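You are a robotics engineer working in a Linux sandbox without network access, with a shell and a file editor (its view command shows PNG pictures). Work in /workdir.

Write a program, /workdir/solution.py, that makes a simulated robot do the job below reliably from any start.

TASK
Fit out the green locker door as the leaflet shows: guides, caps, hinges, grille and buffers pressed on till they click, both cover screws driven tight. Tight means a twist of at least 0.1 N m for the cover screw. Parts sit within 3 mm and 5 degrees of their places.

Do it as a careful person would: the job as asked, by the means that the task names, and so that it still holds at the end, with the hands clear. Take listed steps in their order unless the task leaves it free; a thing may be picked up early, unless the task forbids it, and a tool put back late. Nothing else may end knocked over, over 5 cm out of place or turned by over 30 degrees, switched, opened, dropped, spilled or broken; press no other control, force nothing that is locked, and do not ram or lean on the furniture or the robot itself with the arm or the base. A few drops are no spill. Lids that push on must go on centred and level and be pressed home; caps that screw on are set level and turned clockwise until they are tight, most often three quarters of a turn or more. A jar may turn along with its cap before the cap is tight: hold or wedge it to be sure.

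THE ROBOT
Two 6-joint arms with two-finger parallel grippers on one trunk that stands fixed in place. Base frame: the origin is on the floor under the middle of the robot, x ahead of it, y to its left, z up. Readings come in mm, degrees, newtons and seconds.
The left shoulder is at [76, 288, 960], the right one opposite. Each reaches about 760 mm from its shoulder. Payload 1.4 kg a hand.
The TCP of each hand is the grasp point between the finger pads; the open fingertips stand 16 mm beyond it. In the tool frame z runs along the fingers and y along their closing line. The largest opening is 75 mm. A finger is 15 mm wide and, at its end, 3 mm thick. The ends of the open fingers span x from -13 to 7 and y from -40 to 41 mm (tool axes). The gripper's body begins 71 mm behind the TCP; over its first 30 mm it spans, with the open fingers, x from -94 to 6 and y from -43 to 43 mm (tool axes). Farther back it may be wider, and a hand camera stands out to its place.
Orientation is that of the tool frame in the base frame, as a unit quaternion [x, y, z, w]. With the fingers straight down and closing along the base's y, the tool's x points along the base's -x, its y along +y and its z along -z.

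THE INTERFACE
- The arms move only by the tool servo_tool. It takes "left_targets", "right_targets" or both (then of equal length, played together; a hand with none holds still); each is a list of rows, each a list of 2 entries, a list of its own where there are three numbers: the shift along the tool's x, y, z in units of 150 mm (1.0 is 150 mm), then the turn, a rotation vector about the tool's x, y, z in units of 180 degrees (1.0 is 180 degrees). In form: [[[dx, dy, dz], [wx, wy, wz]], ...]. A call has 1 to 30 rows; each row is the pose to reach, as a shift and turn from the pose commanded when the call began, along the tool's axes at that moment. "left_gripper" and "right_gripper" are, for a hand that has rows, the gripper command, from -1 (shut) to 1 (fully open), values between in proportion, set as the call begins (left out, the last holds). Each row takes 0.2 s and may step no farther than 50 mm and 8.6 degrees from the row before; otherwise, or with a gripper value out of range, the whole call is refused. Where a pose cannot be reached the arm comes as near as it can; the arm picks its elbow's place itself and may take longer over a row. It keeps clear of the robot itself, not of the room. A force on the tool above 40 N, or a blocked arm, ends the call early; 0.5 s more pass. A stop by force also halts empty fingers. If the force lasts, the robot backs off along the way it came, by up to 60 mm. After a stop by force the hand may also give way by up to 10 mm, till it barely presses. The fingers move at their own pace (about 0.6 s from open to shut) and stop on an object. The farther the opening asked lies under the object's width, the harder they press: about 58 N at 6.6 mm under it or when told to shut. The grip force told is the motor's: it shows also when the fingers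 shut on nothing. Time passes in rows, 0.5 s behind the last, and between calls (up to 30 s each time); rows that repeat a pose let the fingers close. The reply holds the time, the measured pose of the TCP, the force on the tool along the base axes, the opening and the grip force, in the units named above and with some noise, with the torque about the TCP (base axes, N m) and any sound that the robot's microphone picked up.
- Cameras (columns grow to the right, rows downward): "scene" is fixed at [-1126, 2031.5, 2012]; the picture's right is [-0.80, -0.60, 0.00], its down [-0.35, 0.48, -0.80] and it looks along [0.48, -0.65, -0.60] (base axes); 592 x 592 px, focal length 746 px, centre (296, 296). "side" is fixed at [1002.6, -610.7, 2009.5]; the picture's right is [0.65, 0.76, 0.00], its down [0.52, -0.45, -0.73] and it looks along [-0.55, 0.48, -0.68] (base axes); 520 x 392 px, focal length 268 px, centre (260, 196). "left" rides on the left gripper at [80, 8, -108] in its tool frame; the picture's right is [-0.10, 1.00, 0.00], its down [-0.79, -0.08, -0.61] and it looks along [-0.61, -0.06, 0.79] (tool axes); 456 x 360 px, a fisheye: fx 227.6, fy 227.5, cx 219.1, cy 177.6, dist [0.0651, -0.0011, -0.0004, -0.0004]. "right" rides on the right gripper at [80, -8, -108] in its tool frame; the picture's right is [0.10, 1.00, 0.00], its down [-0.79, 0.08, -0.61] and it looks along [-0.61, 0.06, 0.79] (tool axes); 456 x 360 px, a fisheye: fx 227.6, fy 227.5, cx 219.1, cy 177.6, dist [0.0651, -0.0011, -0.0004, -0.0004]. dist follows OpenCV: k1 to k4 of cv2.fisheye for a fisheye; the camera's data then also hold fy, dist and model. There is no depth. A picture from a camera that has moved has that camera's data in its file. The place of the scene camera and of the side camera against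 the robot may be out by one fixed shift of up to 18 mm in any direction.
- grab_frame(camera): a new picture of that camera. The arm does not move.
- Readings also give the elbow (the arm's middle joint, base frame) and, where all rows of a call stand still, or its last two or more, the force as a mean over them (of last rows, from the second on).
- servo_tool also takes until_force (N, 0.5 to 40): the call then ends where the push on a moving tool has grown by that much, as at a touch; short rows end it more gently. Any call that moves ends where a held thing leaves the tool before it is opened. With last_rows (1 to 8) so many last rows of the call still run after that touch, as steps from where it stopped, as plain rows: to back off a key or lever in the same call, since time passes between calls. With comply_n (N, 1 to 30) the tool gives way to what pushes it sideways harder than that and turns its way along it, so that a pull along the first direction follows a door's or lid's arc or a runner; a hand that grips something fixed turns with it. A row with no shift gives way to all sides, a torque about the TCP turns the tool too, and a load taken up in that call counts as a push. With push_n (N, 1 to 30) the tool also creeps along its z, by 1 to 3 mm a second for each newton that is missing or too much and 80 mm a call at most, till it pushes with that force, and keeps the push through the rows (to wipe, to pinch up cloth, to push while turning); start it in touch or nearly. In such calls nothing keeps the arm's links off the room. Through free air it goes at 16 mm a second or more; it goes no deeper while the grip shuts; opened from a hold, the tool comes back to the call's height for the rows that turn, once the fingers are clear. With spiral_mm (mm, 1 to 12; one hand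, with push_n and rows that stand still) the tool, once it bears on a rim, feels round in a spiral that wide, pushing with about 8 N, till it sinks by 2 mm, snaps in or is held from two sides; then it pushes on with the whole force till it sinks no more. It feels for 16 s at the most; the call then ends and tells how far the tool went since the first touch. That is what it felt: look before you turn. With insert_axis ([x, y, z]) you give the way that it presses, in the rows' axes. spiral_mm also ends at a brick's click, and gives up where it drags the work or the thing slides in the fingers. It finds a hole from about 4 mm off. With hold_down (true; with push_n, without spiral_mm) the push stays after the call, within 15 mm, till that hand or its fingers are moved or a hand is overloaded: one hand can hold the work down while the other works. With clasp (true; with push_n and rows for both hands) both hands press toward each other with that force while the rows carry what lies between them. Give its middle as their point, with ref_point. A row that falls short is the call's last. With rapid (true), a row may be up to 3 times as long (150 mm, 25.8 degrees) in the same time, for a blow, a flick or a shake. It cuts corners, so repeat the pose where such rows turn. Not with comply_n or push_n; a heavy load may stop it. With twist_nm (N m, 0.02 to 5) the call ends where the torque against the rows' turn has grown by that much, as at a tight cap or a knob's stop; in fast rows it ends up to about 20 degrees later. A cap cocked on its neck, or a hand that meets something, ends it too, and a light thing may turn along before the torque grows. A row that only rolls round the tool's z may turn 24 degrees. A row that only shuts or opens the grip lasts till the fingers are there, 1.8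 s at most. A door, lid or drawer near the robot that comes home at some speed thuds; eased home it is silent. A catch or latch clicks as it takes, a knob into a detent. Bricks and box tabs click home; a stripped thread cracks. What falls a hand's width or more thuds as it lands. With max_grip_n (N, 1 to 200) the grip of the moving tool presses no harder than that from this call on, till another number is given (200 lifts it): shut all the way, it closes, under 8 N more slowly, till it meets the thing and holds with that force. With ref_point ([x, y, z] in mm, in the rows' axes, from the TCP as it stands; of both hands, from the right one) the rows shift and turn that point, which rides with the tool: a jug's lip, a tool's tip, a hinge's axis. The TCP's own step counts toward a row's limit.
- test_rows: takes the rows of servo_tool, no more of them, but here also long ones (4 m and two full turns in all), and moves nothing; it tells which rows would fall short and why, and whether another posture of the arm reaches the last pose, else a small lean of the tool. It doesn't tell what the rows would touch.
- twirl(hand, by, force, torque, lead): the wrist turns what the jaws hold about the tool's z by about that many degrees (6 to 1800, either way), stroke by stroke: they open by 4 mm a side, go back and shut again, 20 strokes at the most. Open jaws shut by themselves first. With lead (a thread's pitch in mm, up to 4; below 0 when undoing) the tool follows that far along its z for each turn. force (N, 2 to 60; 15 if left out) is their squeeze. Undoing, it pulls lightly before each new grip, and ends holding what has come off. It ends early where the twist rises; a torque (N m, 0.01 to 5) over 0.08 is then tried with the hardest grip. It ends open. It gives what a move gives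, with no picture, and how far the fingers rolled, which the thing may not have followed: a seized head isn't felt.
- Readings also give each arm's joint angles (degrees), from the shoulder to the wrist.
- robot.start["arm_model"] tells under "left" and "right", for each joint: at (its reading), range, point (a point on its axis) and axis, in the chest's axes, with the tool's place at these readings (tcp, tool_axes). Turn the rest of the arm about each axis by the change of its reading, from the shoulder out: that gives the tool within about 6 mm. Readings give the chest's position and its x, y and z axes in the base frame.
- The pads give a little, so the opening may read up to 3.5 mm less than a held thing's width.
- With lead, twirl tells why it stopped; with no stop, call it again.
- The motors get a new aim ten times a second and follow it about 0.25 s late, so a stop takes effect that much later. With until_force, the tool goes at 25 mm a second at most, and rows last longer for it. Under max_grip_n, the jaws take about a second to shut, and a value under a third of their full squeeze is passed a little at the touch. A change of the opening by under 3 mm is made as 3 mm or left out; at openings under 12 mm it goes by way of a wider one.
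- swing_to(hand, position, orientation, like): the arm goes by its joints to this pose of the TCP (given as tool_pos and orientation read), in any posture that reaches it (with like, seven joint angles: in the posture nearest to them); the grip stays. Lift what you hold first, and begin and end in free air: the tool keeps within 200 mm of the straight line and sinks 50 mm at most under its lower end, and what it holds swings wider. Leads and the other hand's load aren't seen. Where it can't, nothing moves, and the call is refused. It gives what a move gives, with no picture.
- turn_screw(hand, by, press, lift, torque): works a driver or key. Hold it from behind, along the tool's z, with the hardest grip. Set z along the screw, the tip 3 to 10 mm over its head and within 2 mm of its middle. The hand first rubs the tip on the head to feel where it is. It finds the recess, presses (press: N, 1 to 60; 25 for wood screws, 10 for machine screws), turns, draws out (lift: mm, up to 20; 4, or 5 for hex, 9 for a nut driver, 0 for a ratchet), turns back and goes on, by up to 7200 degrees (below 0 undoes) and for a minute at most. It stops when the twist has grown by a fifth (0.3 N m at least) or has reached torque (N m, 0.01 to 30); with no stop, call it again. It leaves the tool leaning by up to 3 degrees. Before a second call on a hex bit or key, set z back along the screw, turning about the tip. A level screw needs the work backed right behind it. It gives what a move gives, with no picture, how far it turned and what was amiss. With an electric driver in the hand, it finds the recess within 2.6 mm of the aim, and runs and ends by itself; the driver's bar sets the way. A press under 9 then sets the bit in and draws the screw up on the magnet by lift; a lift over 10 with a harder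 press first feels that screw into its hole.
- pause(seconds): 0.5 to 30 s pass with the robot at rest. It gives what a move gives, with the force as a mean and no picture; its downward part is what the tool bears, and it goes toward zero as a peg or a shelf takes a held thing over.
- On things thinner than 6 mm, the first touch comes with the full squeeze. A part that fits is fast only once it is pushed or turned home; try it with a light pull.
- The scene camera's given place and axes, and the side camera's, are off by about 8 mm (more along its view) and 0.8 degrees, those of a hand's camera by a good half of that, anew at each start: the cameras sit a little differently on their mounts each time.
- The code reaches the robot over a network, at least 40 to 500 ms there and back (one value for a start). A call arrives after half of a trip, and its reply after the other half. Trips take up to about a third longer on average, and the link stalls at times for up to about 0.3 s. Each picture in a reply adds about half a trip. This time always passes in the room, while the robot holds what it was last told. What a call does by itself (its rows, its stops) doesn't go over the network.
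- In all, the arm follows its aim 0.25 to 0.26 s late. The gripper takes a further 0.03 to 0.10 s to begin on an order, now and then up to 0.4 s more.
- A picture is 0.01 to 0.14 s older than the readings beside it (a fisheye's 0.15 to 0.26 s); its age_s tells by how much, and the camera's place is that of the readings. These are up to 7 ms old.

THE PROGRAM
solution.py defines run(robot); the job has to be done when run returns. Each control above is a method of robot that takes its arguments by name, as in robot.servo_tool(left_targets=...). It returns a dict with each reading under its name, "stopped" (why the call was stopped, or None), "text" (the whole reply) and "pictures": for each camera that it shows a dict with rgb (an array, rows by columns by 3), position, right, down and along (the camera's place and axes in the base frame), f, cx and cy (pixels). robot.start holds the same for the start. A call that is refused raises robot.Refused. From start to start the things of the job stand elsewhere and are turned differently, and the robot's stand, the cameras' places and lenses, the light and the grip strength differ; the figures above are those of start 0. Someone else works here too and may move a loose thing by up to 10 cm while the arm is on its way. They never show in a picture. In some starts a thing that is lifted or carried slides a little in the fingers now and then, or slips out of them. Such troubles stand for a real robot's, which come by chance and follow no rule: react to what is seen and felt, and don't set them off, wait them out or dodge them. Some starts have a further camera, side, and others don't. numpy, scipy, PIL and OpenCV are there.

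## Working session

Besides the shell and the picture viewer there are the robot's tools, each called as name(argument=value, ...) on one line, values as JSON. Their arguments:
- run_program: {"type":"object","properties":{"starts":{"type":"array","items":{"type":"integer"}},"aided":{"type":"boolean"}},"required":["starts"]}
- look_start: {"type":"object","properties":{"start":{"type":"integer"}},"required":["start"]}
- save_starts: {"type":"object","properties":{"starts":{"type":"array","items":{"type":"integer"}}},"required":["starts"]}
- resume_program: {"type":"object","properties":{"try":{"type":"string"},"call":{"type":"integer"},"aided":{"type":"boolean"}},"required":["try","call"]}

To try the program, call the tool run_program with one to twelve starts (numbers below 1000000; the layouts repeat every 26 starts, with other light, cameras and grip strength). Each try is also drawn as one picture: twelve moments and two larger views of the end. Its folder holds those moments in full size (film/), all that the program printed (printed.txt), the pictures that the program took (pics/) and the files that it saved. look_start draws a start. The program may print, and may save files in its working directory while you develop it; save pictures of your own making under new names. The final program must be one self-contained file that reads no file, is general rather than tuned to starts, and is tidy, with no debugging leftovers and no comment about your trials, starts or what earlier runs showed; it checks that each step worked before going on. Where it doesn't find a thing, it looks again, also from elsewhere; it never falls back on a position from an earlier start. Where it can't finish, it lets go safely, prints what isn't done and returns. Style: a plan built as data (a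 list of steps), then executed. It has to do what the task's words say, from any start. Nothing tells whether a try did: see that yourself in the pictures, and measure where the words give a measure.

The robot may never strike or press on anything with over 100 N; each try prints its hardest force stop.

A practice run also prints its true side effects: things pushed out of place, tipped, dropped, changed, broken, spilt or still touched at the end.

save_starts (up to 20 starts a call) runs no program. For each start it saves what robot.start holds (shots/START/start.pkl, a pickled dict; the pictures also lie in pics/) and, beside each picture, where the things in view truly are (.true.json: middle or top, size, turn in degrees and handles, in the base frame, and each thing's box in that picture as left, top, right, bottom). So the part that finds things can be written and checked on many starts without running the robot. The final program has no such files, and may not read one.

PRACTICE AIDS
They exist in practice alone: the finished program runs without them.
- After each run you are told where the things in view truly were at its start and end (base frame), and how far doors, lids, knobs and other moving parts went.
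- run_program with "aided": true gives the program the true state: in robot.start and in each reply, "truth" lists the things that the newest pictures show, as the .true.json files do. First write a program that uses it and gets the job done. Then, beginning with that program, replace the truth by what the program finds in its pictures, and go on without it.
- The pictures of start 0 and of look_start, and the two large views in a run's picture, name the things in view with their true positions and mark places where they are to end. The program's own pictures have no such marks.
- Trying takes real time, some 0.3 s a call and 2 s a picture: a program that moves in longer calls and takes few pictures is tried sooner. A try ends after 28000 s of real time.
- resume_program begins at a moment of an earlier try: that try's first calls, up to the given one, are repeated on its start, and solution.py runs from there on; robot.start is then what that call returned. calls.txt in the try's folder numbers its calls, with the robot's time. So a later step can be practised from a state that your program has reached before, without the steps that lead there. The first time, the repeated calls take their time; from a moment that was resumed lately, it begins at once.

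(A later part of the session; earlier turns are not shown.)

```bash
cd /workdir; cat src/70_survey.py src/50_arm.py
```

```text
# ---------------------------------------------------------------- the bench

# Poses of the left hand, mirrored for the right: place, heading, lean, opening.
# The first views are given in the robot's frame, the others in the kit's.
FIRST_VIEWS = [((440, 130, 970), -20, 30, 75), ((430, -20, 950), -60, 28, 45), ((500, 30, 940), -30, 38, 75),
               ((520, 250, 980), -10, 35, 75), ((350, -100, 990), -55, 25, 75)]
DOOR_VIEWS = [((-130, 0, 110), -85, 15, 30), ((-70, 120, 100), 25, 20, 50),
              ((-120, 130, 90), -40, -10, 10), ((-10, 90, 80), -80, 35, 75), ((60, 70, 90), -15, 35, 75)]
BOARD_VIEWS = [((60, 250, 110), 0, 30, 75), ((50, 420, 110), 5, 30, 75), ((-30, 400, 130), 0, 8, 75),
               ((-30, 250, 130), -5, 8, 75), ((-170, 90, 130), -15, 0, 75), ((-175, 250, 130), -5, 0, 75),
               ((-175, 400, 130), 0, 0, 75)]
IN_SIGHT = np.array([(5, 0, 45), (45, 0, 40), (5, 0, 90), (60, 0, 80), (10, 0, 150), (90, 0, 130), (10, 0, 230)])
DETOURS = [np.array([0, -lift, lift * tuck, 0, 0, 0]) for lift in range(0, 44, 4) for tuck in (0, 0.5)]


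@dataclass
class Load:
    """A part in a hand: its pose in the tool's frame, the doubt about that, and the width between the pads."""
    part: Part
    pose: np.ndarray
    doubt: np.ndarray
    width: float
    hold: int | None = None


class Bench:
    """Both arms, what they have seen of the kit, and how they get about over it."""

    def __init__(self, robot):
        self.robot = robot
        self.arms = [Arm(robot, hand) for hand in HANDS]
        self.parts = []

    def bodies(self, *without):
        """The parts that lie or sit somewhere."""
        without += tuple(arm.load.part for arm in self.arms if arm.load)
        return [part.body for part in self.parts if part not in without]

    def headroom(self, arm, room, tools, *gaps):
        """How far a hand and its load could sink from these poses."""
        points = [finger_points(np.r_[TIP_POINTS, SHANK_POINTS], *gaps), BODY_POINTS]
        if arm.load:
            points.append(carry(arm.load.pose, arm.load.part.kind.skin))
        return room.loose.clearance(carry(tools, np.concatenate(points)))

    def overhead(self, arm, room, pose, *gaps):
        """The pose raised till the hand is well clear, as far as the arm reaches."""
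        poses = np.array([shifted(pose, rise * Z) for rise in range(0, 84, 4)])
        wanted = np.ceil((14 - self.headroom(arm, room, pose, *gaps)) / 4)
        return poses[int(np.clip(wanted, 0, max(0, np.cumprod(arm.reach(poses)[1] > 0.3).sum() - 1)))]

    def cross(self, arm, room, joints, opening=None, **options):
        """Rise, and swing to these joint readings on a way that clears the room."""
        gaps = arm.gap, arm.gap if opening is None else opening
        above = self.overhead(arm, room, arm.pose, *gaps)
        if above[2, 3] > arm.pose[2, 3] + 1:
            arm.glide(above, 70, still=0)
        best = []
        for detour in DETOURS:
            stops = np.clip([arm.joints + detour, joints + detour], JOINT_LOW, JOINT_HIGH)
            way = np.concatenate([np.linspace(arm.joints, stops[0], 4), np.linspace(*stops, 24), np.linspace(stops[1], joints, 4)])
            tools = np.array([arm.predict(each, 0)[0] for each in way])
            spare = self.headroom(arm, room, tools, *gaps)
            needed = np.min([spare[k] - 4 + 0.2 * np.linalg.norm(tools[:, :3, 3] - tools[k, :3, 3], axis=1) for k in (0, -1)], 0)
            best.append((min(0, (spare - np.minimum(needed, 30)).min()), stops if detour.any() else []))
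            if best[-1][0] == 0:
                break
        log("   way", len(best), "%.0f" % max(best, key=first)[0])  #DBG
        arm.swing(*max(best, key=first)[1], joints, opening=opening, **options)

    def park(self, arm):
        if not arm.parked:
            self.cross(arm, Room(self.bodies()), solve(arm.hand, frame((200, SIDE[arm.hand] * 450, 980), leaning(0, -5)))[0])
            arm.parked = True

    def travel(self, arm, pose, opening=None):
        """Bring a hand down to a pose and to rest there, with the other one out of its way."""
        self.park(self.arms[arm is self.arms[0]])
        room, step = Room(self.bodies()), offset(pose, arm.pose)
        if np.linalg.norm(step[:2]) > 8 or np.linalg.norm(step[3:]) > 5:
            above = self.overhead(arm, room, pose, arm.gap, arm.gap if opening is None else opening)
            if above[2, 3] < pose[2, 3] + 1:
                return self.cross(arm, room, arm.joints_for(pose), opening, still=3)
            self.cross(arm, room, arm.joints_for(above), opening)
        arm.glide(pose, opening=opening, still=3)

    def snap(self, arm):
        reply = self.robot.grab_frame(camera=arm.hand)
        return View(arm, reply["pictures"][arm.hand])

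    def locate(self, view, scales=(4, 4, 2, 2, 1, 1)):
        """Find where the hand truly is from its newest view, and let the arm learn from it."""
        arm, guess = view.arm, view.pose
        held = [(arm.load.part.kind.model, guess @ arm.load.pose)] if arm.load else []
        information, agreement = fit_view(view, LANDMARKS, self.bodies() + held, arm.uncertainty() * 1.5, scales)
        arm.learn(view.pose, information)
        log("   look", offset(view.pose, guess), "ok %.2f" % agreement)  #DBG
        return view

    def look(self, arm):
        return self.locate(self.snap(arm))

    def evidence(self, view, *without):
        return Evidence(view, FURNITURE + self.bodies(*without))

    def viewpoint(self, arm, place, heading, lean):
        """The nearest pose to this one, mirrored for a right hand, that the arm reaches with ease."""
        pose = frame(np.multiply(place, (1, SIDE[arm.hand], 1)), leaning(SIDE[arm.hand] * heading, lean))
        outward = unit(arm.outward(pose[:3, 3]))
        poses = [nudged(pose, np.r_[-outward * 3 * k, np.cross(outward, Z) * k]) for k in range(-6, 50)]
        margins = arm.reach(np.array(poses))[1]
        return poses[np.argmin(np.abs(np.arange(-6, 50)) + 100 * np.maximum(5 - margins, 0))]

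    def find_door(self, arm):
        """Find the kit from above, and from there a first guess at the arm's errors."""
        side, views, kit = SIDE[arm.hand], [], None
        for place, heading, lean, opening in FIRST_VIEWS:
            if kit is None:
                arm.swing(solve(arm.hand, frame(np.multiply(place, (1, side, 1)), leaning(side * heading, lean)))[0],
                          opening=opening, still=3)
                views.append(self.snap(arm))
                if len(views) >= 3:
                    fit_mount(arm, views)
                    kit = find_kit(views)
        if kit is None:
            raise Trouble("the door is not in sight")
        arm.base = inverse(kit)
        for view in views * 2:
            arm.forget(view.joints)
            arm.joints, arm.slack, arm.residue = view.joints, view.slack, np.zeros(6)
            view.pose = arm.pose
            self.locate(view, (8, 8, 8, 8, 4, 4, 4, 2, 2, 1, 1))
        return views

    def survey(self):
        """Let each arm learn its errors over the door and look over its side of the board, then find the parts."""
        views = []
        for arm, other in (self.arms, self.arms[::-1]):
            self.park(other)
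            mine = self.find_door(arm)
            for *pose, opening in DOOR_VIEWS + BOARD_VIEWS:
                arm.swing(arm.joints_for(self.viewpoint(arm, *pose)), opening=opening, still=3)
                mine.append(self.snap(arm))
                if len(mine) == 6:
                    fit_mount(arm, mine)
                self.locate(mine[-1], (8, 8, 4, 4, 4, 2, 2, 1, 1))
            views += mine
        evidence = [self.evidence(view) for view in views]
        self.parts.append(find_leaflet(evidence))
        for each in evidence:
            each.add(self.parts[0].body)
        self.find(evidence, ["screwdriver"] + [step.name for step in PLAN if step.action == "fit"])

    def find(self, evidence, names, *area, **options):
        """Add the named parts that the evidence shows to the known ones, with a close look at the doubtful ones."""
        looked, found = [], []

        def closer(spot):
            views = [each.view for each in evidence
                     if np.linalg.norm(each.view.camera[:3, 3] - spot) < 190 and each.view.sees(spot[None])[0]]
            known = len(views)
            if all(np.linalg.norm(spot - other) > 25 for other in looked):
                looked.append(spot)
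                for _ in range(2 - known):
                    views += self.look_at(spot, views)
            return [self.evidence(view) for view in views[known:]]

        for part in find_parts(evidence, names, closer, *area, **options):
            self.parts.append(part)
            found.append(part)
        return found

    def look_at(self, spot, earlier, nearest=0):
        """A view of a spot, as close and steep as can be, and from another side than the earlier views."""
        room, offers = Room(self.bodies()), []
        turns = np.array([frame(turn=leaning(heading, lean)) for heading in range(-150, 151, 15) for lean in range(-24, 50, 8)])
        tools = np.concatenate([frame(spot) @ turns @ frame(-point) for point in IN_SIGHT if point[2] >= nearest])
        for arm in self.arms:
            eyes = (tools @ arm.mount)[:, :3, 3] - spot
            worth = np.sqrt(np.maximum(unit(eyes)[:, 2], 0)) / np.linalg.norm(eyes, axis=1) * (1.0 if arm.parked else 1.2)
            for view in earlier:
                worth *= np.minimum(1, 0.3 + np.linalg.norm(eyes + spot - view.camera[:3, 3], axis=1) / 160)
            worth *= (reach_cost(arm, tools) < 0.5) & (self.headroom(arm, room, tools, WIDEST) > 20)
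            offers.append((worth.max(), arm, tools[worth.argmax()]))
        worth, arm, tool = max(offers, key=first)
        if worth <= 0:
            return []
        self.travel(arm, tool, WIDEST)
        return [self.look(arm)]

    def sweeps(self, spot):
        """Ever wider looks for a thing that was last at this spot, if anywhere: new views, the area that they cover,
        and how plainly the thing has to show."""
        if spot is not None:
            spot, views = np.r_[np.clip(spot[:2], *WORKTOP), FLOOR], []
            for _ in range(3):
                views += self.look_at(spot, views)
            yield views, spot[:2] - 130, spot[:2] + 130, 0.9
            yield [view for side in (X, Y, -X, -Y) for view in self.look_at(spot + 85 * side, [], 80)], spot[:2] - 190, spot[:2] + 190, 0.85
        for shift, turn, plain in (((20, -60, -15), 25, 0.8), ((-10, 50, -15), -25, 0.6)):
            views = []
            for arm in self.arms:
                for place, heading, lean, _ in DOOR_VIEWS[-2:] + BOARD_VIEWS:
                    self.travel(arm, self.viewpoint(arm, np.add(place, shift), heading + turn, lean), WIDEST)
                    views.append(self.look(arm))
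            yield views, *WORKTOP, plain

    def search(self, name, lost=None):
        """Find a loose part anew, first around the place where it was lost."""
        self.parts, evidence = [part for part in self.parts if part is not lost], []
        for views, low, high, plain in self.sweeps(lost and lost.centre):
            evidence = evidence[-12:] + [self.evidence(view) for view in views]
            for part in evidence and self.find(evidence, [name], low, high, plain=plain):
                part.seen_close = True
                return part
        raise Trouble(f"a {name} is nowhere to be seen")


# ---------------------------------------------------------------- the arms

FRICTION = np.array([0.04, 0.25, 0.08, 0.45, 0.38, 0.5])
BACKLASH = np.array([0.16, 0.05, 0.03, 0.04, 0.08, 0.08])
STICKINESS = np.array([0.3, 0.6, 0.3, 2.5, 2.5, 0.8])
JOINT_SCATTER = np.array([0.1, 0.05, 0.05, 0.08, 0.12, 0.12])
POSE_SCATTER = np.diag([0.4, 0.4, 0.4, 0.1, 0.1, 0.1]) ** 2
ERROR_SPREADS = np.r_[1, 1.5, 1.5, 3, 2, 2.5, 2, 2, 3, 0.5, 0.7, 0.4, 15, 15, 15, 0.6, 1, 2, 0.04, 0.1, 0.3, 1, [0.4] * 6]
WIDEST = 75.0
TOUCH = 13.0


class Trouble(Exception):
    """The job cannot go on."""


class Mishap(Trouble):
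    """A move did not go as it should, and may be tried again."""


class Arm:
    """An arm with its hand. It learns from the hand's pictures where it truly stands in the kit's frame."""

    def __init__(self, robot, hand):
        self.robot, self.hand = robot, hand
        self.base = np.eye(4)
        self.errors, self.doubt = np.zeros(len(ERROR_SPREADS)), np.diag(ERROR_SPREADS ** 2)
        self.sightings = []
        self.drag, self.slack, self.residue = np.zeros(6), np.zeros(6), np.zeros(6)
        self.joints = joint_angles(hand, robot.start)
        self.read(robot.start)
        picture = robot.start["pictures"][hand]
        self.lens = Lens(picture)
        self.mount = inverse(self.read_pose) @ camera_pose(picture)
        self.cast = np.array([0, -0.06, 4.8], np.float32)
        self.load, self.parked, self.clicked = None, False, False

    def read(self, reply):
        self.reply = reply
        self.gap = reply[f"{self.hand}_finger_gap"]
        self.force = np.array(reply[f"{self.hand}_contact_force"])
        self.read_pose = frame(reply[f"{self.hand}_tool_pos"],
                               Rotation.from_quat(reply[f"{self.hand}_orientation"]).as_matrix())
        joints = joint_angles(self.hand, reply)
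        tool, points, axes = forward(self.hand, joints)
        slopes = jacobian(tool, points, axes)[:3]
        joints += slopes.T @ np.linalg.solve(slopes @ slopes.T + 0.5 * np.eye(3), self.read_pose[:3, 3] - tool[:3, 3])
        self.slack = np.clip(self.slack - (joints - self.joints), -BACKLASH, BACKLASH)
        self.residue = self.residue * np.exp(-np.abs(joints - self.joints).max() / 60)
        self.joints = joints

    def predict(self, joints, slack):
        """The true pose of the hand at these joint readings, and its slopes by the errors of the arm."""
        zero, mount, base, sag, play = np.split(self.errors, (6, 12, 18, 22))
        torques = gravity_torques(*forward(self.hand, joints))
        tool, points, axes = forward(self.hand, joints + zero + np.r_[0, sag, 0] * torques + (1 + play) * slack)
        stand = nudged(self.base, base, carry(self.base, shoulder(self.hand)))
        pose = stand @ tool @ frame(mount[:3], mount[3:])
        slopes = jacobian(pose, carry(stand, points), axes @ stand[:3, :3].T)
        return pose, np.c_[slopes, lever(np.zeros(3), pose[:3, :3]), lever(pose[:3, 3] - carry(stand, shoulder(self.hand))),
                           (slopes * torques)[:, 1:5], slopes * slack]

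    @property
    def pose(self):
        return nudged(self.predict(self.joints, self.slack)[0], self.residue)

    def uncertainty(self):
        slopes = self.predict(self.joints, self.slack)[1]
        return slopes @ self.doubt @ slopes.T + scatter(slopes)

    def learn(self, pose, information):
        """Take in a pose of the hand that a picture gave, with what the picture alone says about it."""
        slopes = self.predict(self.joints, self.slack)[1]
        weight = np.linalg.inv(np.eye(6) + information @ scatter(slopes)) @ information
        pull = np.linalg.solve(self.uncertainty(), offset(pose, self.pose))
        measured = nudged(pose, np.linalg.solve(information + 1e-2 * np.eye(6), pull))
        self.sightings = self.sightings[:16] + self.sightings[16:][-30:] + [(self.joints, self.slack, measured, weight)]
        for _ in range(3 if len(self.sightings) < 4 else 1):
            total, push = np.diag(ERROR_SPREADS ** -2.0), -self.errors / ERROR_SPREADS ** 2
            for joints, slack, seen, trust in self.sightings:
                expected, slopes = self.predict(joints, slack)
                miss = offset(seen, expected)
                trust = trust / (1 + miss @ trust @ miss / 40 * (len(self.sightings) >= 4))
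                total, push = total + slopes.T @ trust @ slopes, push + slopes.T @ trust @ miss
            self.doubt = np.linalg.inv(total)
            self.errors = self.errors + self.doubt @ push
        expected, slopes = self.predict(self.joints, self.slack)
        loose = JOINT_SCATTER ** 2 * (slopes[:, :6].T @ np.linalg.solve(scatter(slopes), offset(pose, expected)))
        self.slack = np.clip(self.slack + loose, -BACKLASH, BACKLASH)
        self.residue = offset(pose, self.predict(self.joints, self.slack)[0])

    def forget(self, joints):
        self.sightings = [sighting for sighting in self.sightings if sighting[0] is not joints]

    def outward(self, spot):
        """The level way from the arm's upright axis to a spot."""
        return (spot - carry(self.base, shoulder(self.hand) + 60 * X) - self.errors[12:15]) * (1, 1, 0)

    def reach(self, poses):
        """Joint readings for these true poses, roughly, and how far inside the arm's range they lie."""
        zero, mount, base, sag, _ = np.split(self.errors, (6, 12, 18, 22))
        stand = nudged(self.base, base, carry(self.base, shoulder(self.hand)))
        return solve(self.hand, inverse(stand) @ poses @ inverse(frame(mount[:3], mount[3:])),
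                     zero + np.r_[0, sag, 0] * [0, 13, 6.5, 0.5, 0, 0])

    def joints_for(self, pose):
        """The joint readings that bring the hand from where it is to this true pose."""
        aim = pose
        for _ in range(2):
            joints = self.reach(aim)[0]
            aim = nudged(aim, offset(pose, nudged(self.predict(joints, self.slack)[0], self.residue)))
        joints = self.reach(aim)[0]
        slack = np.clip(self.slack - (joints - self.joints) * 2, -BACKLASH, BACKLASH)
        return joints - (slack - self.slack) * (1 + self.errors[22:])

    def call(self, rows, opening=None, **options):
        """Move through these poses, given from the present one. False if it ended at a stop that was asked for."""
        if opening is not None:
            options[f"{self.hand}_gripper"] = float(np.clip(2 * opening / WIDEST - 1, -1, 1))
        rows = [[(row[:3, 3] / 150).tolist(), (rotvec(row) / 180).tolist()] for row in rows]
        try:
            self.read(self.robot.servo_tool(**{f"{self.hand}_targets": rows}, **options))
        except self.robot.Refused as refusal:
            raise Mishap(str(refusal)) from refusal
        trace(self, rows, options)  #DBG
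        self.parked, self.clicked = False, self.clicked or "snap" in self.reply["text"].partition("heard:")[2]
        if self.reply["stopped"] and not options.keys() & {"twist_nm", "spiral_mm", "until_force"}:
            raise Mishap(self.reply["stopped"])
        return not self.reply["stopped"]

    def follow(self, path, still=1, **options):
        """Go through these joint readings, one to a row, leading each joint by its friction."""
        for first in range(0, len(path), 24):
            aim, last, rows = forward(self.hand, self.joints + FRICTION * self.drag)[0], self.joints, [np.eye(4)]
            for joints in path[first:first + 24]:
                self.drag, last = np.clip(self.drag + (joints - last) / 0.08, -1, 1), joints
                rows.append(inverse(aim) @ forward(self.hand, joints + FRICTION * self.drag)[0])
            steps = [blend(a, b, k / n) for a, b in itertools.pairwise(rows)
                     for n in [rows_between(a, b, 49, 8.4)] for k in range(1, n + 1)]
            steps += steps[-1:] * still * (first + 24 >= len(path))
            if not self.call(steps[:30], **options):
                return False
        return True

    def glide(self, pose, speed=60, **options):
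        """Go along a straight line to a true pose, at about this many mm a second."""
        start = self.pose
        shares = eased(rows_between(start, pose, speed / 5, min(5, speed / 15)))
        return self.follow([self.joints_for(blend(start, pose, share)) for share in shares], **options)

    def swing(self, *stops, **options):
        """Go by the joints through these readings."""
        path = []
        for start, end in itertools.pairwise((self.joints, *stops)):
            poses = [forward(self.hand, joints)[0] for joints in np.linspace(start, end, 9)]
            rows = max(rows_between(a, b, 38 / 8, 6.5 / 8) for a, b in itertools.pairwise(poses))
            path += [start + (end - start) * share for share in eased(rows)]
        return self.follow(path, **options)

    def creep(self, aim, shift=(0, 0, 0), span=40):
        """Take one small step: on by this shift, and part of the way to the aim that the last step missed.

        The sticky wrist joints are spared, unless a miss in heading matters for a load of this span."""
        weights = np.r_[1, 1, 1, 0.7, 0.7, np.radians(span)]
        slopes = self.predict(self.joints, self.slack)[1][:, :6] * weights[:, None]
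        step = 0.7 * np.linalg.solve(slopes.T @ slopes + np.diag(STICKINESS ** 2), slopes.T @ (weights * offset(aim, self.pose)))
        step += self.reach(shifted(aim, shift))[0] - self.reach(aim)[0]
        step -= (np.clip(self.slack - 2 * step, -BACKLASH, BACKLASH) - self.slack) * (1 + self.errors[22:])
        self.drag = np.clip(self.drag + step / FRICTION, -1, 1)
        row = inverse(forward(self.hand, self.joints)[0]) @ forward(self.hand, self.joints + step)[0]
        count = rows_between(np.eye(4), row, 6, 3)
        self.call([blend(np.eye(4), row, (k + 1) / count) for k in range(count)])

    def ease_to(self, aim, span=40, up=Z):
        """Come down on a pose in small steps, each of which corrects the last. Gives the height at which it ends."""
        height = offset(self.pose, aim)[:3] @ up
        for above, below in itertools.pairwise(np.linspace(height, 0, int(abs(height) / 1.6) + 2)):
            if self.force[2] < TOUCH:
                self.creep(shifted(aim, above * up), (below - above) * up, span)
        for _ in range(3):
            if self.force[2] < TOUCH and np.linalg.norm(offset(self.pose, aim)[:3] * (1, 1, 0.6)) > 0.9:
                self.creep(aim, span=span)
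        log("   eased", offset(self.pose, aim), "TOUCH" * int(self.force[2] >= TOUCH))  #DBG
        return offset(self.pose, aim)[2]

    def wait(self, rows=1, **options):
        return self.call([np.eye(4)] * rows, **options)

    def downward(self, force):
        """The options that make a move press straight down with this force."""
        return {"push_n": float(force), "insert_axis": (-self.pose[2, :3]).tolist()}

    def push(self, force, rows=8, **options):
        return self.wait(rows, **self.downward(force), **options)


def scatter(slopes):
    return POSE_SCATTER + slopes[:, :6] * JOINT_SCATTER ** 2 @ slopes[:, :6].T


def rows_between(a, b, shift, turn):
    step = offset(b, a)
    return max(1, int(np.ceil(max(np.linalg.norm(step[:3]) / shift, np.linalg.norm(step[3:]) / turn))))


def eased(rows):
    """Shares of a way, row by row, with no step longer than one of so many even ones; it starts and ends softly."""
    steps = np.r_[[0.5] * (rows > 2), np.ones(rows - (rows > 1)), [0.5, 0.15] if rows > 1 else []]
    return np.cumsum(steps) / steps.sum()


def camera_pose(picture):
    return squared(frame(picture["position"], np.array([picture["right"], picture["down"], picture["along"]]).T))
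```

```bash
cd /workdir; cat src/60_bench.py src/30_vision.py src/40_kinematics.py
```

```text
# ---------------------------------------------------------------- what the cameras see

CLEAR_OF_HAND = ((0, 0), (456, 280))


@dataclass(eq=False)
class Part:
    kind: Kind
    pose: np.ndarray
    score: float = 0.0
    merit: float = 0.0
    sharpness: float = 0.0
    level: bool = False
    sure: bool = True
    seen_close: bool = False
    fitted: bool = False
    seat: np.ndarray | None = None

    @property
    def body(self):
        return self.kind.model, self.pose

    @property
    def centre(self):
        return carry(self.pose, self.kind.centre)


class View:
    """A picture from a hand, with the pose and the opening of that hand."""

    def __init__(self, arm, picture):
        self.arm, self.lens, self.pose, self.gap = arm, arm.lens, arm.pose, arm.gap
        self.joints, self.slack = arm.joints, arm.slack
        self.images = {1: picture["rgb"].astype(np.float32)}

    def image(self, scale):
        if scale not in self.images:
            self.images[scale] = cv2.resize(self.images[1], None, fx=1 / scale, fy=1 / scale, interpolation=cv2.INTER_AREA)
        return self.images[scale]

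    @property
    def camera(self):
        return self.pose @ self.arm.mount

    def blind(self):
        """Where the hand, or the edge of the lens, hides the room."""
        hidden = self.draw([], None, 1, 1).label[RIM:-RIM, RIM:-RIM] > 0
        hidden[CLEAR_OF_HAND[1][1] - 20:] = True
        hidden |= self.lens.table(1, 1)[2, RIM:-RIM, RIM:-RIM] < np.cos(np.radians(60))
        return cv2.dilate(hidden.astype(np.uint8), np.ones((7, 7))) > 0

    def sees(self, points):
        u, v = np.clip(self.project(points), 0, self.lens.size - 1).astype(int).T
        return ~self.blind[v, u] & (np.minimum(np.minimum(u, v), self.lens.size[0] - 1 - u) > 0)

    def project(self, points):
        return self.lens.project(carry(inverse(self.camera), points))

    def plan(self, values, grid):
        """Values of the pixels, summed into the cells of a grid in the room."""
        pixels = self.project(grid).astype(np.float32)
        (a, b), (c, d) = np.moveaxis(np.gradient(pixels, axis=(0, 1)), -1, 1)
        return (cv2.remap(values, pixels, None, cv2.INTER_LINEAR).T * np.abs(a * d - b * c).T).T

    def draw(self, bodies, window, scale=1, fine=2):
        """A drawing of these bodies, and after them the hand."""
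        eye = inverse(self.camera)
        bodies = bodies + gripper_bodies(self.arm.hand, self.pose, self.gap)
        return Drawing(self.lens, [(model, eye @ pose) for model, pose in bodies], window, scale, fine)

    def window(self, model, pose, margin=8):
        pixels = self.project(carry(pose, model.outline))
        return pixels.min(0) - margin, pixels.max(0) + margin


def fit_mount(arm, views):
    """Find how the camera sits on its hand, from the fingers in its pictures."""
    given, step = nudged(arm.mount, np.array([0, 0, 0, 0, 0.5, 0])), np.zeros(6)
    for scale in (8, 4, 4, 2, 2, 1, 1):
        arm.mount = nudged(given, step)
        found = [(view.draw([], CLEAR_OF_HAND, scale).marks(view.image(scale), [1, 2]), frame((0, view.gap / 2, 0)))
                 for view in views]
        step, _ = least_squares(lambda x: np.concatenate(
            [marks.errors(arm.lens, inverse(nudged(given, x)) @ pose) for marks, pose in found]) / (1 + len(views)),
            [5, 4, 5, 0.3, 0.3, 0.3], step)
    arm.mount = nudged(given, step)


def fit_view(view, landmarks, others, prior, scales):
    """Move the view's pose till the landmarks lie where the picture shows them. Gives the information and the share that agree."""
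    guess, step = view.pose, np.zeros(6)
    for scale in scales:
        marks = view.draw(landmarks + others, CLEAR_OF_HAND, scale).marks(view.image(scale), range(len(landmarks)))

        def errors(x):
            return marks.errors(view.lens, inverse(nudged(guess, x) @ view.arm.mount) @ landmarks[0][1]) / 3

        step, information = least_squares(errors, prior, step, knee=0.8)
        view.pose = nudged(guess, step)
    return information, np.sum(np.abs(errors(step)) < 0.6) / (len(marks.spreads) + 10)


def fit_body(model, guess, views, others, prior, scales):
    """The pose near the guess at which the views show a body; others(view) lists what else is there.

    The body's size is left a little free, so that it does not decide how far away the body is."""
    middle, step = carry(guess, model.middle), np.zeros(7)
    prior = block_diag(prior if np.ndim(prior) == 2 else np.diag(np.square(prior)), 1.5 ** 2)
    for scale in scales:
        pose, found = nudged(guess, step[:6], middle), []
        for view in views:
            drawing = view.draw([(model, pose)] + others(view), view.window(model, pose, 4 + 2 * scale), scale)
            found.append((view.lens, inverse(view.camera), drawing.marks(view.image(scale), [0])))

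        def errors(x):
            moved = nudged(guess, x[:6], middle) @ frame(-model.middle * x[6] / 100, np.eye(3) * (1 + x[6] / 100))
            return np.concatenate([marks.errors(lens, eye @ moved) / 2 for lens, eye, marks in found])

        step, _ = least_squares(errors, prior, step, knee=1.2, rounds=3)
    log("      size %.1f" % step[6]) if len(views) == 1 and 0 else 0  #DBG
    return nudged(guess, step[:6], middle)


def level_grid(low, high, cell, height):
    grid = np.moveaxis(np.mgrid[low[0]:high[0]:cell, low[1]:high[1]:cell], 0, -1)
    return np.dstack([grid, np.broadcast_to(height, grid.shape[:2])])


def best_rectangle(plan, grid, low, high, headings):
    """The most that a rectangle can cover of a plan, and its pose there."""
    cell, best = grid[1, 0, 0] - grid[0, 0, 0], []
    around = np.moveaxis(np.mgrid[-40:41, -40:41], 0, -1) * cell
    for heading in headings:
        spots = around @ rot(heading * Z)[:2, :2]
        inside = ((spots > low) & (spots < high)).all(-1).astype(np.float32)
        scores = cv2.filter2D(plan, -1, inside, borderType=cv2.BORDER_CONSTANT)
        best.append((scores.max(), frame(grid[np.unravel_index(scores.argmax(), scores.shape)], heading * Z)))
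    return max(best, key=first)


def find_kit(views):
    """The pose of the kit, in the frame of the views, at which the door best covers the green in their pictures."""
    masks, found = [], []
    for view in views:
        red, green, blue = np.moveaxis(cv2.blur(view.image(1) + 8, (3, 3)), -1, 0)
        masks.append(np.clip((green / np.maximum(red, blue) - 1.06) * 20, -1, 1) * ~view.blind)
    for height in range(670, 870, 10):
        grid = level_grid((150, -600), (950, 600), 6, height)
        plan = sum(view.plan(mask, grid) for view, mask in zip(views, masks))
        found.append(best_rectangle(plan, grid, DOOR.low[:2], DOOR.high[:2], range(-32, 33, 4)))
    score, pose = max(found, key=first)
    return shifted(pose, -DOOR.middle) if score > 8000 else None


# ---------------------------------------------------------------- pictures

TILE, RIM, SLOTS = 8, 2, 12


class Lens:
    """A fisheye lens, with tables of its rays."""

    def __init__(self, picture):
        self.focal = np.array([picture["f"], picture["fy"]])
        self.centre = np.array([picture["cx"], picture["cy"]])
        self.bend = np.array(picture["dist"])
        self.size = np.array(picture["rgb"].shape[1::-1])
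        self.tables = {}

    def stretch(self, angle):
        square = angle * angle
        return 1 + square * (self.bend[0] + square * (self.bend[1] + square * (self.bend[2] + square * self.bend[3])))

    def project(self, points):
        side = np.hypot(points[..., 0], points[..., 1]) + 1e-9
        angle = np.minimum(np.arctan2(side, points[..., 2]), 1.75)
        return self.centre + self.focal * points[..., :2] * (angle * self.stretch(angle) / side)[..., None]

    def rays(self, pixels):
        plane = (pixels - self.centre) / self.focal
        radius = angle = np.hypot(plane[..., 0], plane[..., 1]) + 1e-9
        for _ in range(8):
            angle = radius / self.stretch(angle)
        return np.concatenate([plane * (np.sin(angle) / radius)[..., None], np.cos(angle)[..., None]], -1)

    def table(self, scale, fine):
        """Rays of fine x fine samples in each pixel of the picture shrunk by scale, with a rim around it."""
        if (scale, fine) not in self.tables:
            cols, rows = np.meshgrid(*[np.arange((n // scale + 2 * RIM) * fine) for n in self.size])
            stagger = (np.stack([rows % 2, 1 - cols % 2], -1) - 0.5) * 0.5 * (fine > 1)
            pixels = ((np.stack([cols, rows], -1) + 0.5 + stagger) / fine - RIM) * scale - 0.5
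            self.tables[scale, fine] = np.moveaxis(self.rays(pixels), -1, 0).astype(np.float32).copy()
        return self.tables[scale, fine]


@functools.lru_cache
def blur_matrices(fine, blur):
    """Weights that take a tile's samples, and the borders between them, to its pixels."""
    places = (np.arange((TILE + 2 * RIM) * fine) + 0.5) / fine - RIM - 0.5
    weights = [np.exp(-0.5 * ((np.arange(TILE)[:, None] - at) / blur) ** 2) for at in (places, places[:-1] + 0.5 / fine)]
    return [(w / w.sum(1, keepdims=True)).astype(np.float32) for w in weights]


@dataclass
class Marks:
    """Edges of a body found in a picture: each point shows at this distance along its direction."""
    points: np.ndarray
    directions: np.ndarray
    distances: np.ndarray
    spreads: np.ndarray

    def errors(self, lens, body_in_camera):
        pixels = lens.project(carry(body_in_camera, self.points))
        return ((pixels * self.directions).sum(1) - self.distances) / self.spreads


NO_MARKS = Marks(np.zeros((0, 3)), np.zeros((0, 2)), np.zeros(0), np.zeros(0))


class Drawing:
    """Bodies, as (model, pose in the camera's frame), ray-cast into a window of a picture."""

    def __init__(self, lens, bodies, window=None, scale=1, fine=1):
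        self.lens, self.bodies, self.scale, self.fine = lens, bodies, scale, fine
        size = lens.size // scale
        low, high = (np.zeros(2), size) if window is None else np.asarray(window) / scale
        corner = np.clip(low // TILE, 0, size // TILE - 1).astype(int)
        self.low, self.tiles = corner * TILE, np.clip(np.ceil(high / TILE) - corner, 1, size // TILE - corner).astype(int)
        (u0, v0), (u1, v1) = self.low * fine, (self.low + self.tiles * TILE + 2 * RIM) * fine
        self.rays = lens.table(scale, fine)[:, v0:v1, u0:u1]
        self.nearness = np.full(self.rays.shape[1:], 1e-5, np.float32)
        self.label = np.zeros(self.rays.shape[1:], np.int32)
        owners, groups, self.paints = [[-1]], [[0]], ["void"]
        for index, (model, pose) in enumerate(bodies):
            first = len(self.paints)
            if self.cast(model, pose, first):
                owners.append(np.full(len(model.paints), index))
                groups.append(model.groups + first)
                self.paints += model.paints
        self.owner, self.group = np.concatenate(owners), np.concatenate(groups)

    def cast(self, model, pose, first):
        pixels = self.lens.project(carry(pose, model.outline))
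        samples = ((pixels + 0.5) / self.scale + RIM - self.low) * self.fine
        limit = self.label.shape[::-1]
        lows = np.clip(np.minimum.reduceat(samples, model.starts) - 2 * self.fine, 0, limit).astype(int)
        highs = np.clip(np.maximum.reduceat(samples, model.starts) + 2 * self.fine + 1, 0, limit).astype(int)
        shown = np.flatnonzero((highs > lows).all(1))
        eye = -pose[:3, :3].T @ pose[:3, 3]

        def crossing(piece, rays):
            """Inverse distances at which the rays enter and leave the piece's planes."""
            gaps = piece.reach - piece.normals @ eye
            slopes = (piece.normals @ pose[:3, :3].T / np.where(gaps == 0, 1e-6, gaps)[:, None]).astype(np.float32)
            return slopes[gaps < 0] @ rays, slopes[gaps >= 0] @ rays, gaps < 0

        for index in shown:
            solid = model.solids[index]
            area = np.s_[lows[index, 1]:highs[index, 1], lows[index, 0]:highs[index, 0]]
            rays = self.rays[(slice(None), *area)].reshape(3, -1)
            enter, leave, front = crossing(solid, rays)
            if not front.any():
                continue
            near, far = enter.min(0), np.maximum(leave.max(0), self.nearness[area].ravel())
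            hit = np.flatnonzero(near > far)
            near, far = near[hit], far[hit]
            label = model.labels[id(solid), id(solid)][front][enter[:, hit].argmin(0)]
            bores = [(hole, *crossing(hole, rays[:, hit])) for hole in solid.holes]
            for hole, enter, leave, front in bores + bores[-2::-1]:
                out = leave.max(0)
                inside = np.flatnonzero((near > out) & (near < enter.min(0, initial=np.inf)))
                near[inside] = out[inside]
                label[inside] = model.labels[id(solid), id(hole)][~front][leave[:, inside].argmax(0)]
            keep = near > far
            where = np.divmod(hit[keep], highs[index, 0] - lows[index, 0])
            self.nearness[area][where], self.label[area][where] = near[keep], label[keep] + first
        return len(shown) > 0

    @property
    def area(self):
        """The pixels of the picture that are drawn."""
        return np.s_[self.low[1]:self.low[1] + self.tiles[1] * TILE, self.low[0]:self.low[0] + self.tiles[0] * TILE]

    def inner(self, samples):
        """An array of samples without its rim."""
        rim = RIM * self.fine
        return samples[rim:rim + self.tiles[1] * TILE * self.fine, rim:rim + self.tiles[0] * TILE * self.fine]

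    def by_tile(self, values):
        return values.reshape(self.tiles[1], -1, self.tiles[0], len(values) // self.tiles[1]).mean((1, 3))

    def cut(self, array, chosen, shrink=(0, 0)):
        """The chosen tiles of an array of samples, with their rims."""
        side, step = (TILE + 2 * RIM) * self.fine, TILE * self.fine
        windows = np.lib.stride_tricks.sliding_window_view(array, (side - shrink[0], side - shrink[1]), (0, 1))
        return windows[chosen[0] * step, chosen[1] * step]

    def borders(self, members):
        """Where edges of these bodies run between neighbouring samples, across and down, and how near they are."""
        owner, group = self.owner[self.label], self.group[self.label]
        wanted = np.zeros(len(self.bodies) + 1, bool)
        wanted[list(members)] = True
        slack = 1 + 4 * self.scale / self.fine / self.lens.focal[0]
        found = []
        for a, b in ((np.s_[:, :-1], np.s_[:, 1:]), (np.s_[:-1], np.s_[1:])):
            first, second = self.nearness[a], self.nearness[b]
            on_top = np.where(owner[a] > owner[b], first * slack > second, first > second * slack)
            mine = (group[a] != group[b]) & wanted[np.where(on_top, owner[a], owner[b])]
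            found.append(mine * np.maximum(first, second))
        return found

    def paint(self, image, chosen, blur, loose=0.7):
        """Fit a colour to each face in each chosen tile. Gives what the edge finder and the scores need."""
        labels = self.cut(self.label, chosen)
        count = len(labels)
        present = np.flatnonzero(np.bincount(labels.ravel()))
        rank = np.zeros(present[-1] + 1, int)
        rank[present] = np.arange(len(present))
        keys = rank[labels] + len(present) * np.arange(count)[:, None, None]
        shares = np.bincount(keys.ravel(), minlength=count * len(present)).reshape(count, -1)
        slots = min(SLOTS, (shares > 0).sum(1).max())
        order = np.argsort(-shares, 1)
        slot = np.minimum(np.argsort(order, 1), slots - 1).ravel()[keys]
        faces = order[:, :slots]
        soften = blur_matrices(self.fine, blur)[0]
        masks = (slot[:, None] == np.arange(slots)[:, None, None]).astype(np.float32)
        cover = (soften @ masks @ soften.T).reshape(count, slots, -1)
        windows = np.lib.stride_tricks.sliding_window_view(image, (TILE, TILE), (0, 1))
        seen = windows[self.low[1] + chosen[0] * TILE, self.low[0] + chosen[1] * TILE].reshape(count, 3, -1).swapaxes(1, 2)
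        gram, sums = cover @ cover.swapaxes(1, 2), cover @ seen
        total = np.bincount((faces[:, :, None] * len(present) + faces[:, None]).ravel(), gram.ravel(), len(present) ** 2)
        total = total.reshape(len(present), -1) + 1e-3 * np.eye(len(present))
        for family, pull in ((self.group[present], 0.8), (np.array(self.paints)[present], 0.3)):
            same = family[:, None] == family
            total += pull * (np.eye(len(present)) - same / same.sum(1))
        pooled = np.zeros((len(present), 3))
        np.add.at(pooled, faces, sums)
        typical = np.linalg.solve(total, pooled)
        solver = np.linalg.inv(gram + loose * np.eye(slots)).astype(np.float32)
        colours = solver @ (sums + loose * typical[faces]).astype(np.float32)
        return slot, present[faces], cover, solver, colours, seen - cover.swapaxes(1, 2) @ colours

    def misfit(self, image, chosen):
        """For each chosen tile, the log of what is left unexplained when every face takes its own colour."""
        return np.log((self.paint(image, chosen, 0.8)[-1] ** 2).mean((1, 2)) + 4)

    def marks(self, image, members, blur=0.75, most=400):
        """Where the edges of these bodies really lie, as points in the frame of the first of them."""
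        across, down = self.borders(members)
        rim, step = RIM * self.fine, TILE * self.fine
        near = np.maximum(self.inner(across), self.inner(down))
        rows, cols = np.nonzero(near)
        tile = rows // step * self.tiles[0] + cols // step
        counts = np.bincount(tile, minlength=self.tiles.prod())
        picked = np.flatnonzero(counts >= 3 * self.fine)
        if not len(picked):
            return NO_MARKS
        picked = picked[np.argsort(-counts[picked] * (1 + picked * 0.618 % 1), kind="stable")[:most]]
        chosen = np.divmod(picked, self.tiles[0])
        spots = self.rays[:, rows + rim, cols + rim] / near[rows, cols]
        spots = np.stack([np.bincount(tile, axis, len(counts))[picked] for axis in spots], 1) / counts[picked, None]

        slot, _, cover, solver, colours, error = self.paint(image, chosen, blur)
        drawn = np.moveaxis(colours[np.arange(len(picked))[:, None, None], slot], -1, 1)
        soften, between = blur_matrices(self.fine, blur)
        slopes = np.stack([soften @ (np.diff(drawn, axis=3) * (self.cut(across, chosen, (0, 1)) > 0)[:, None]) @ between.T,
                           between @ (np.diff(drawn, axis=2) * (self.cut(down, chosen, (1, 0)) > 0)[:, None]) @ soften.T], 1)
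        slopes = -self.fine * slopes.reshape(len(picked), 6, -1)
        free = slopes - (slopes @ cover.swapaxes(1, 2)) @ solver @ cover
        slopes, free = slopes.reshape(len(picked), 2, -1), free.reshape(len(picked), 2, -1)
        error = error.swapaxes(1, 2).reshape(len(picked), -1)
        strength, directions = np.linalg.eigh((slopes @ free.swapaxes(1, 2)).astype(float))
        strength = np.maximum(strength, 1e-3)
        directions = directions.swapaxes(1, 2)
        shifts = (directions @ (slopes @ error[..., None]))[..., 0] / strength
        noise = np.maximum((error ** 2).sum(1) - (strength * shifts ** 2).sum(1), 0) / error.shape[1] + 3
        spreads = np.sqrt(8 * noise[:, None] / np.maximum(strength - 0.08 * strength[:, 1:], 1e-3) + 0.15 ** 2)
        tiles, ways = np.nonzero(spreads < 1.0)
        directions, spots = directions[tiles, ways], spots[tiles]
        distances = (self.lens.project(spots) * directions).sum(1) + self.scale * np.clip(1.2 * shifts[tiles, ways], -2.5, 2.5)
        return Marks(carry(inverse(self.bodies[members[0]][1]), spots), directions, distances, self.scale * spreads[tiles, ways])


# ---------------------------------------------------------------- arm kinematics

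JOINT_POINTS = np.array([[60, 0, 0], [80, 0, 0], [80, 0, 264], [325, 0, 324], [325, 0, 250], [325, 0, 250.0]])
JOINT_AXES = np.array([Z, Y, Y, Y, X, Z])
JOINT_LOW = np.array([-148, -88, -88, -178, -88, -118.0])
JOINT_HIGH = np.array([148, 118, 85, -2, 88, 118.0])
UPPER_ARM, FOREARM, WRIST = 264.0, np.hypot(245, 60), 74.0
DOWN = np.diag([-1.0, 1, -1])


def shoulder(hand):
    return np.array([0, 300.0 * SIDE[hand], 960])


def joint_angles(hand, reading):
    """The six joint angles of the model, from the seven that are read."""
    q, s = reading[f"{hand}_joint angles"], SIDE[hand]
    return np.array([-s * q[0], q[1], q[3] - 90, q[4] - 90, s * (q[5] - 90), s * q[6]])


def forward(hand, joints):
    """The tool's pose in the base frame, with a point on each joint's axis and its direction."""
    pose, points, axes = frame(shoulder(hand)), [], []
    for point, axis, angle in zip(JOINT_POINTS, JOINT_AXES, joints):
        points.append(carry(pose, point))
        axes.append(pose[:3, :3] @ axis)
        turn = rot(axis * angle)
        pose = pose @ frame(point - turn @ point, turn)
    return pose @ frame((281, 0, 83.7), DOWN), np.array(points), np.array(axes)


def solve(hand, poses, zero=0.0):
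    """Joint angles for one or many tool poses, and how far inside the arm's range they lie (below 0: outside)."""
    turn = poses[..., :3, :3] @ DOWN
    wrist = poses[..., :3, 3] + poses[..., :3, :3] @ [-44, 0, -166.3] - shoulder(hand) - 60 * X
    heading = np.arctan2(wrist[..., 1], wrist[..., 0])
    c, s = np.cos(heading)[..., None], np.sin(heading)[..., None]
    ahead, aside = c * turn[..., 0, :] + s * turn[..., 1, :], c * turn[..., 1, :] - s * turn[..., 0, :]
    pitch = np.arctan2(ahead[..., 2], turn[..., 2, 2])
    out = np.hypot(wrist[..., 0], wrist[..., 1]) - 20 + WRIST * np.sin(pitch)
    up = wrist[..., 2] + WRIST * np.cos(pitch)
    cosine = (out ** 2 + up ** 2 - UPPER_ARM ** 2 - FOREARM ** 2) / (2 * UPPER_ARM * FOREARM)
    bend = np.arccos(np.clip(cosine, -1, 1))
    lift = np.arctan2(out, up) - np.arctan2(FOREARM * np.sin(bend), UPPER_ARM + FOREARM * np.cos(bend))
    elbow = bend - np.arctan2(245, 60)
    joints = np.degrees(np.stack([heading, lift, elbow, pitch - lift - elbow, np.arcsin(np.clip(-aside[..., 2], -1, 1)),
                                  np.arctan2(aside[..., 0], aside[..., 1])], -1)) - zero
    stretch = (UPPER_ARM + FOREARM - np.hypot(out, up)) / 2
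    return joints, np.minimum(np.minimum(joints - JOINT_LOW, JOINT_HIGH - joints).min(-1), stretch)


def jacobian(tool, points, axes):
    return np.r_[np.radians(np.cross(axes, tool[:3, 3] - points)).T, axes.T]


def gravity_torques(tool, points, axes):
    """Rough torques (N m) of the arm's own weight at its joints."""
    masses = ((points[2], 1.2, 1), ((points[2] + points[3]) / 2, 1.0, 2), (points[3], 0.5, 2), (points[4], 0.5, 3),
              (carry(tool, (-44, 0, -110)), 1.0, 5))
    return sum(9.81e-3 * mass * (np.cross(place - points, -Z) * axes).sum(1) * (np.arange(6) <= link)
               for place, mass, link in masses)


def leaning(yaw, pitch):
    """The tool's orientation when it points down but for a lean by pitch toward the heading yaw."""
    return rot(yaw * Z) @ rot(-pitch * Y) @ DOWN
```

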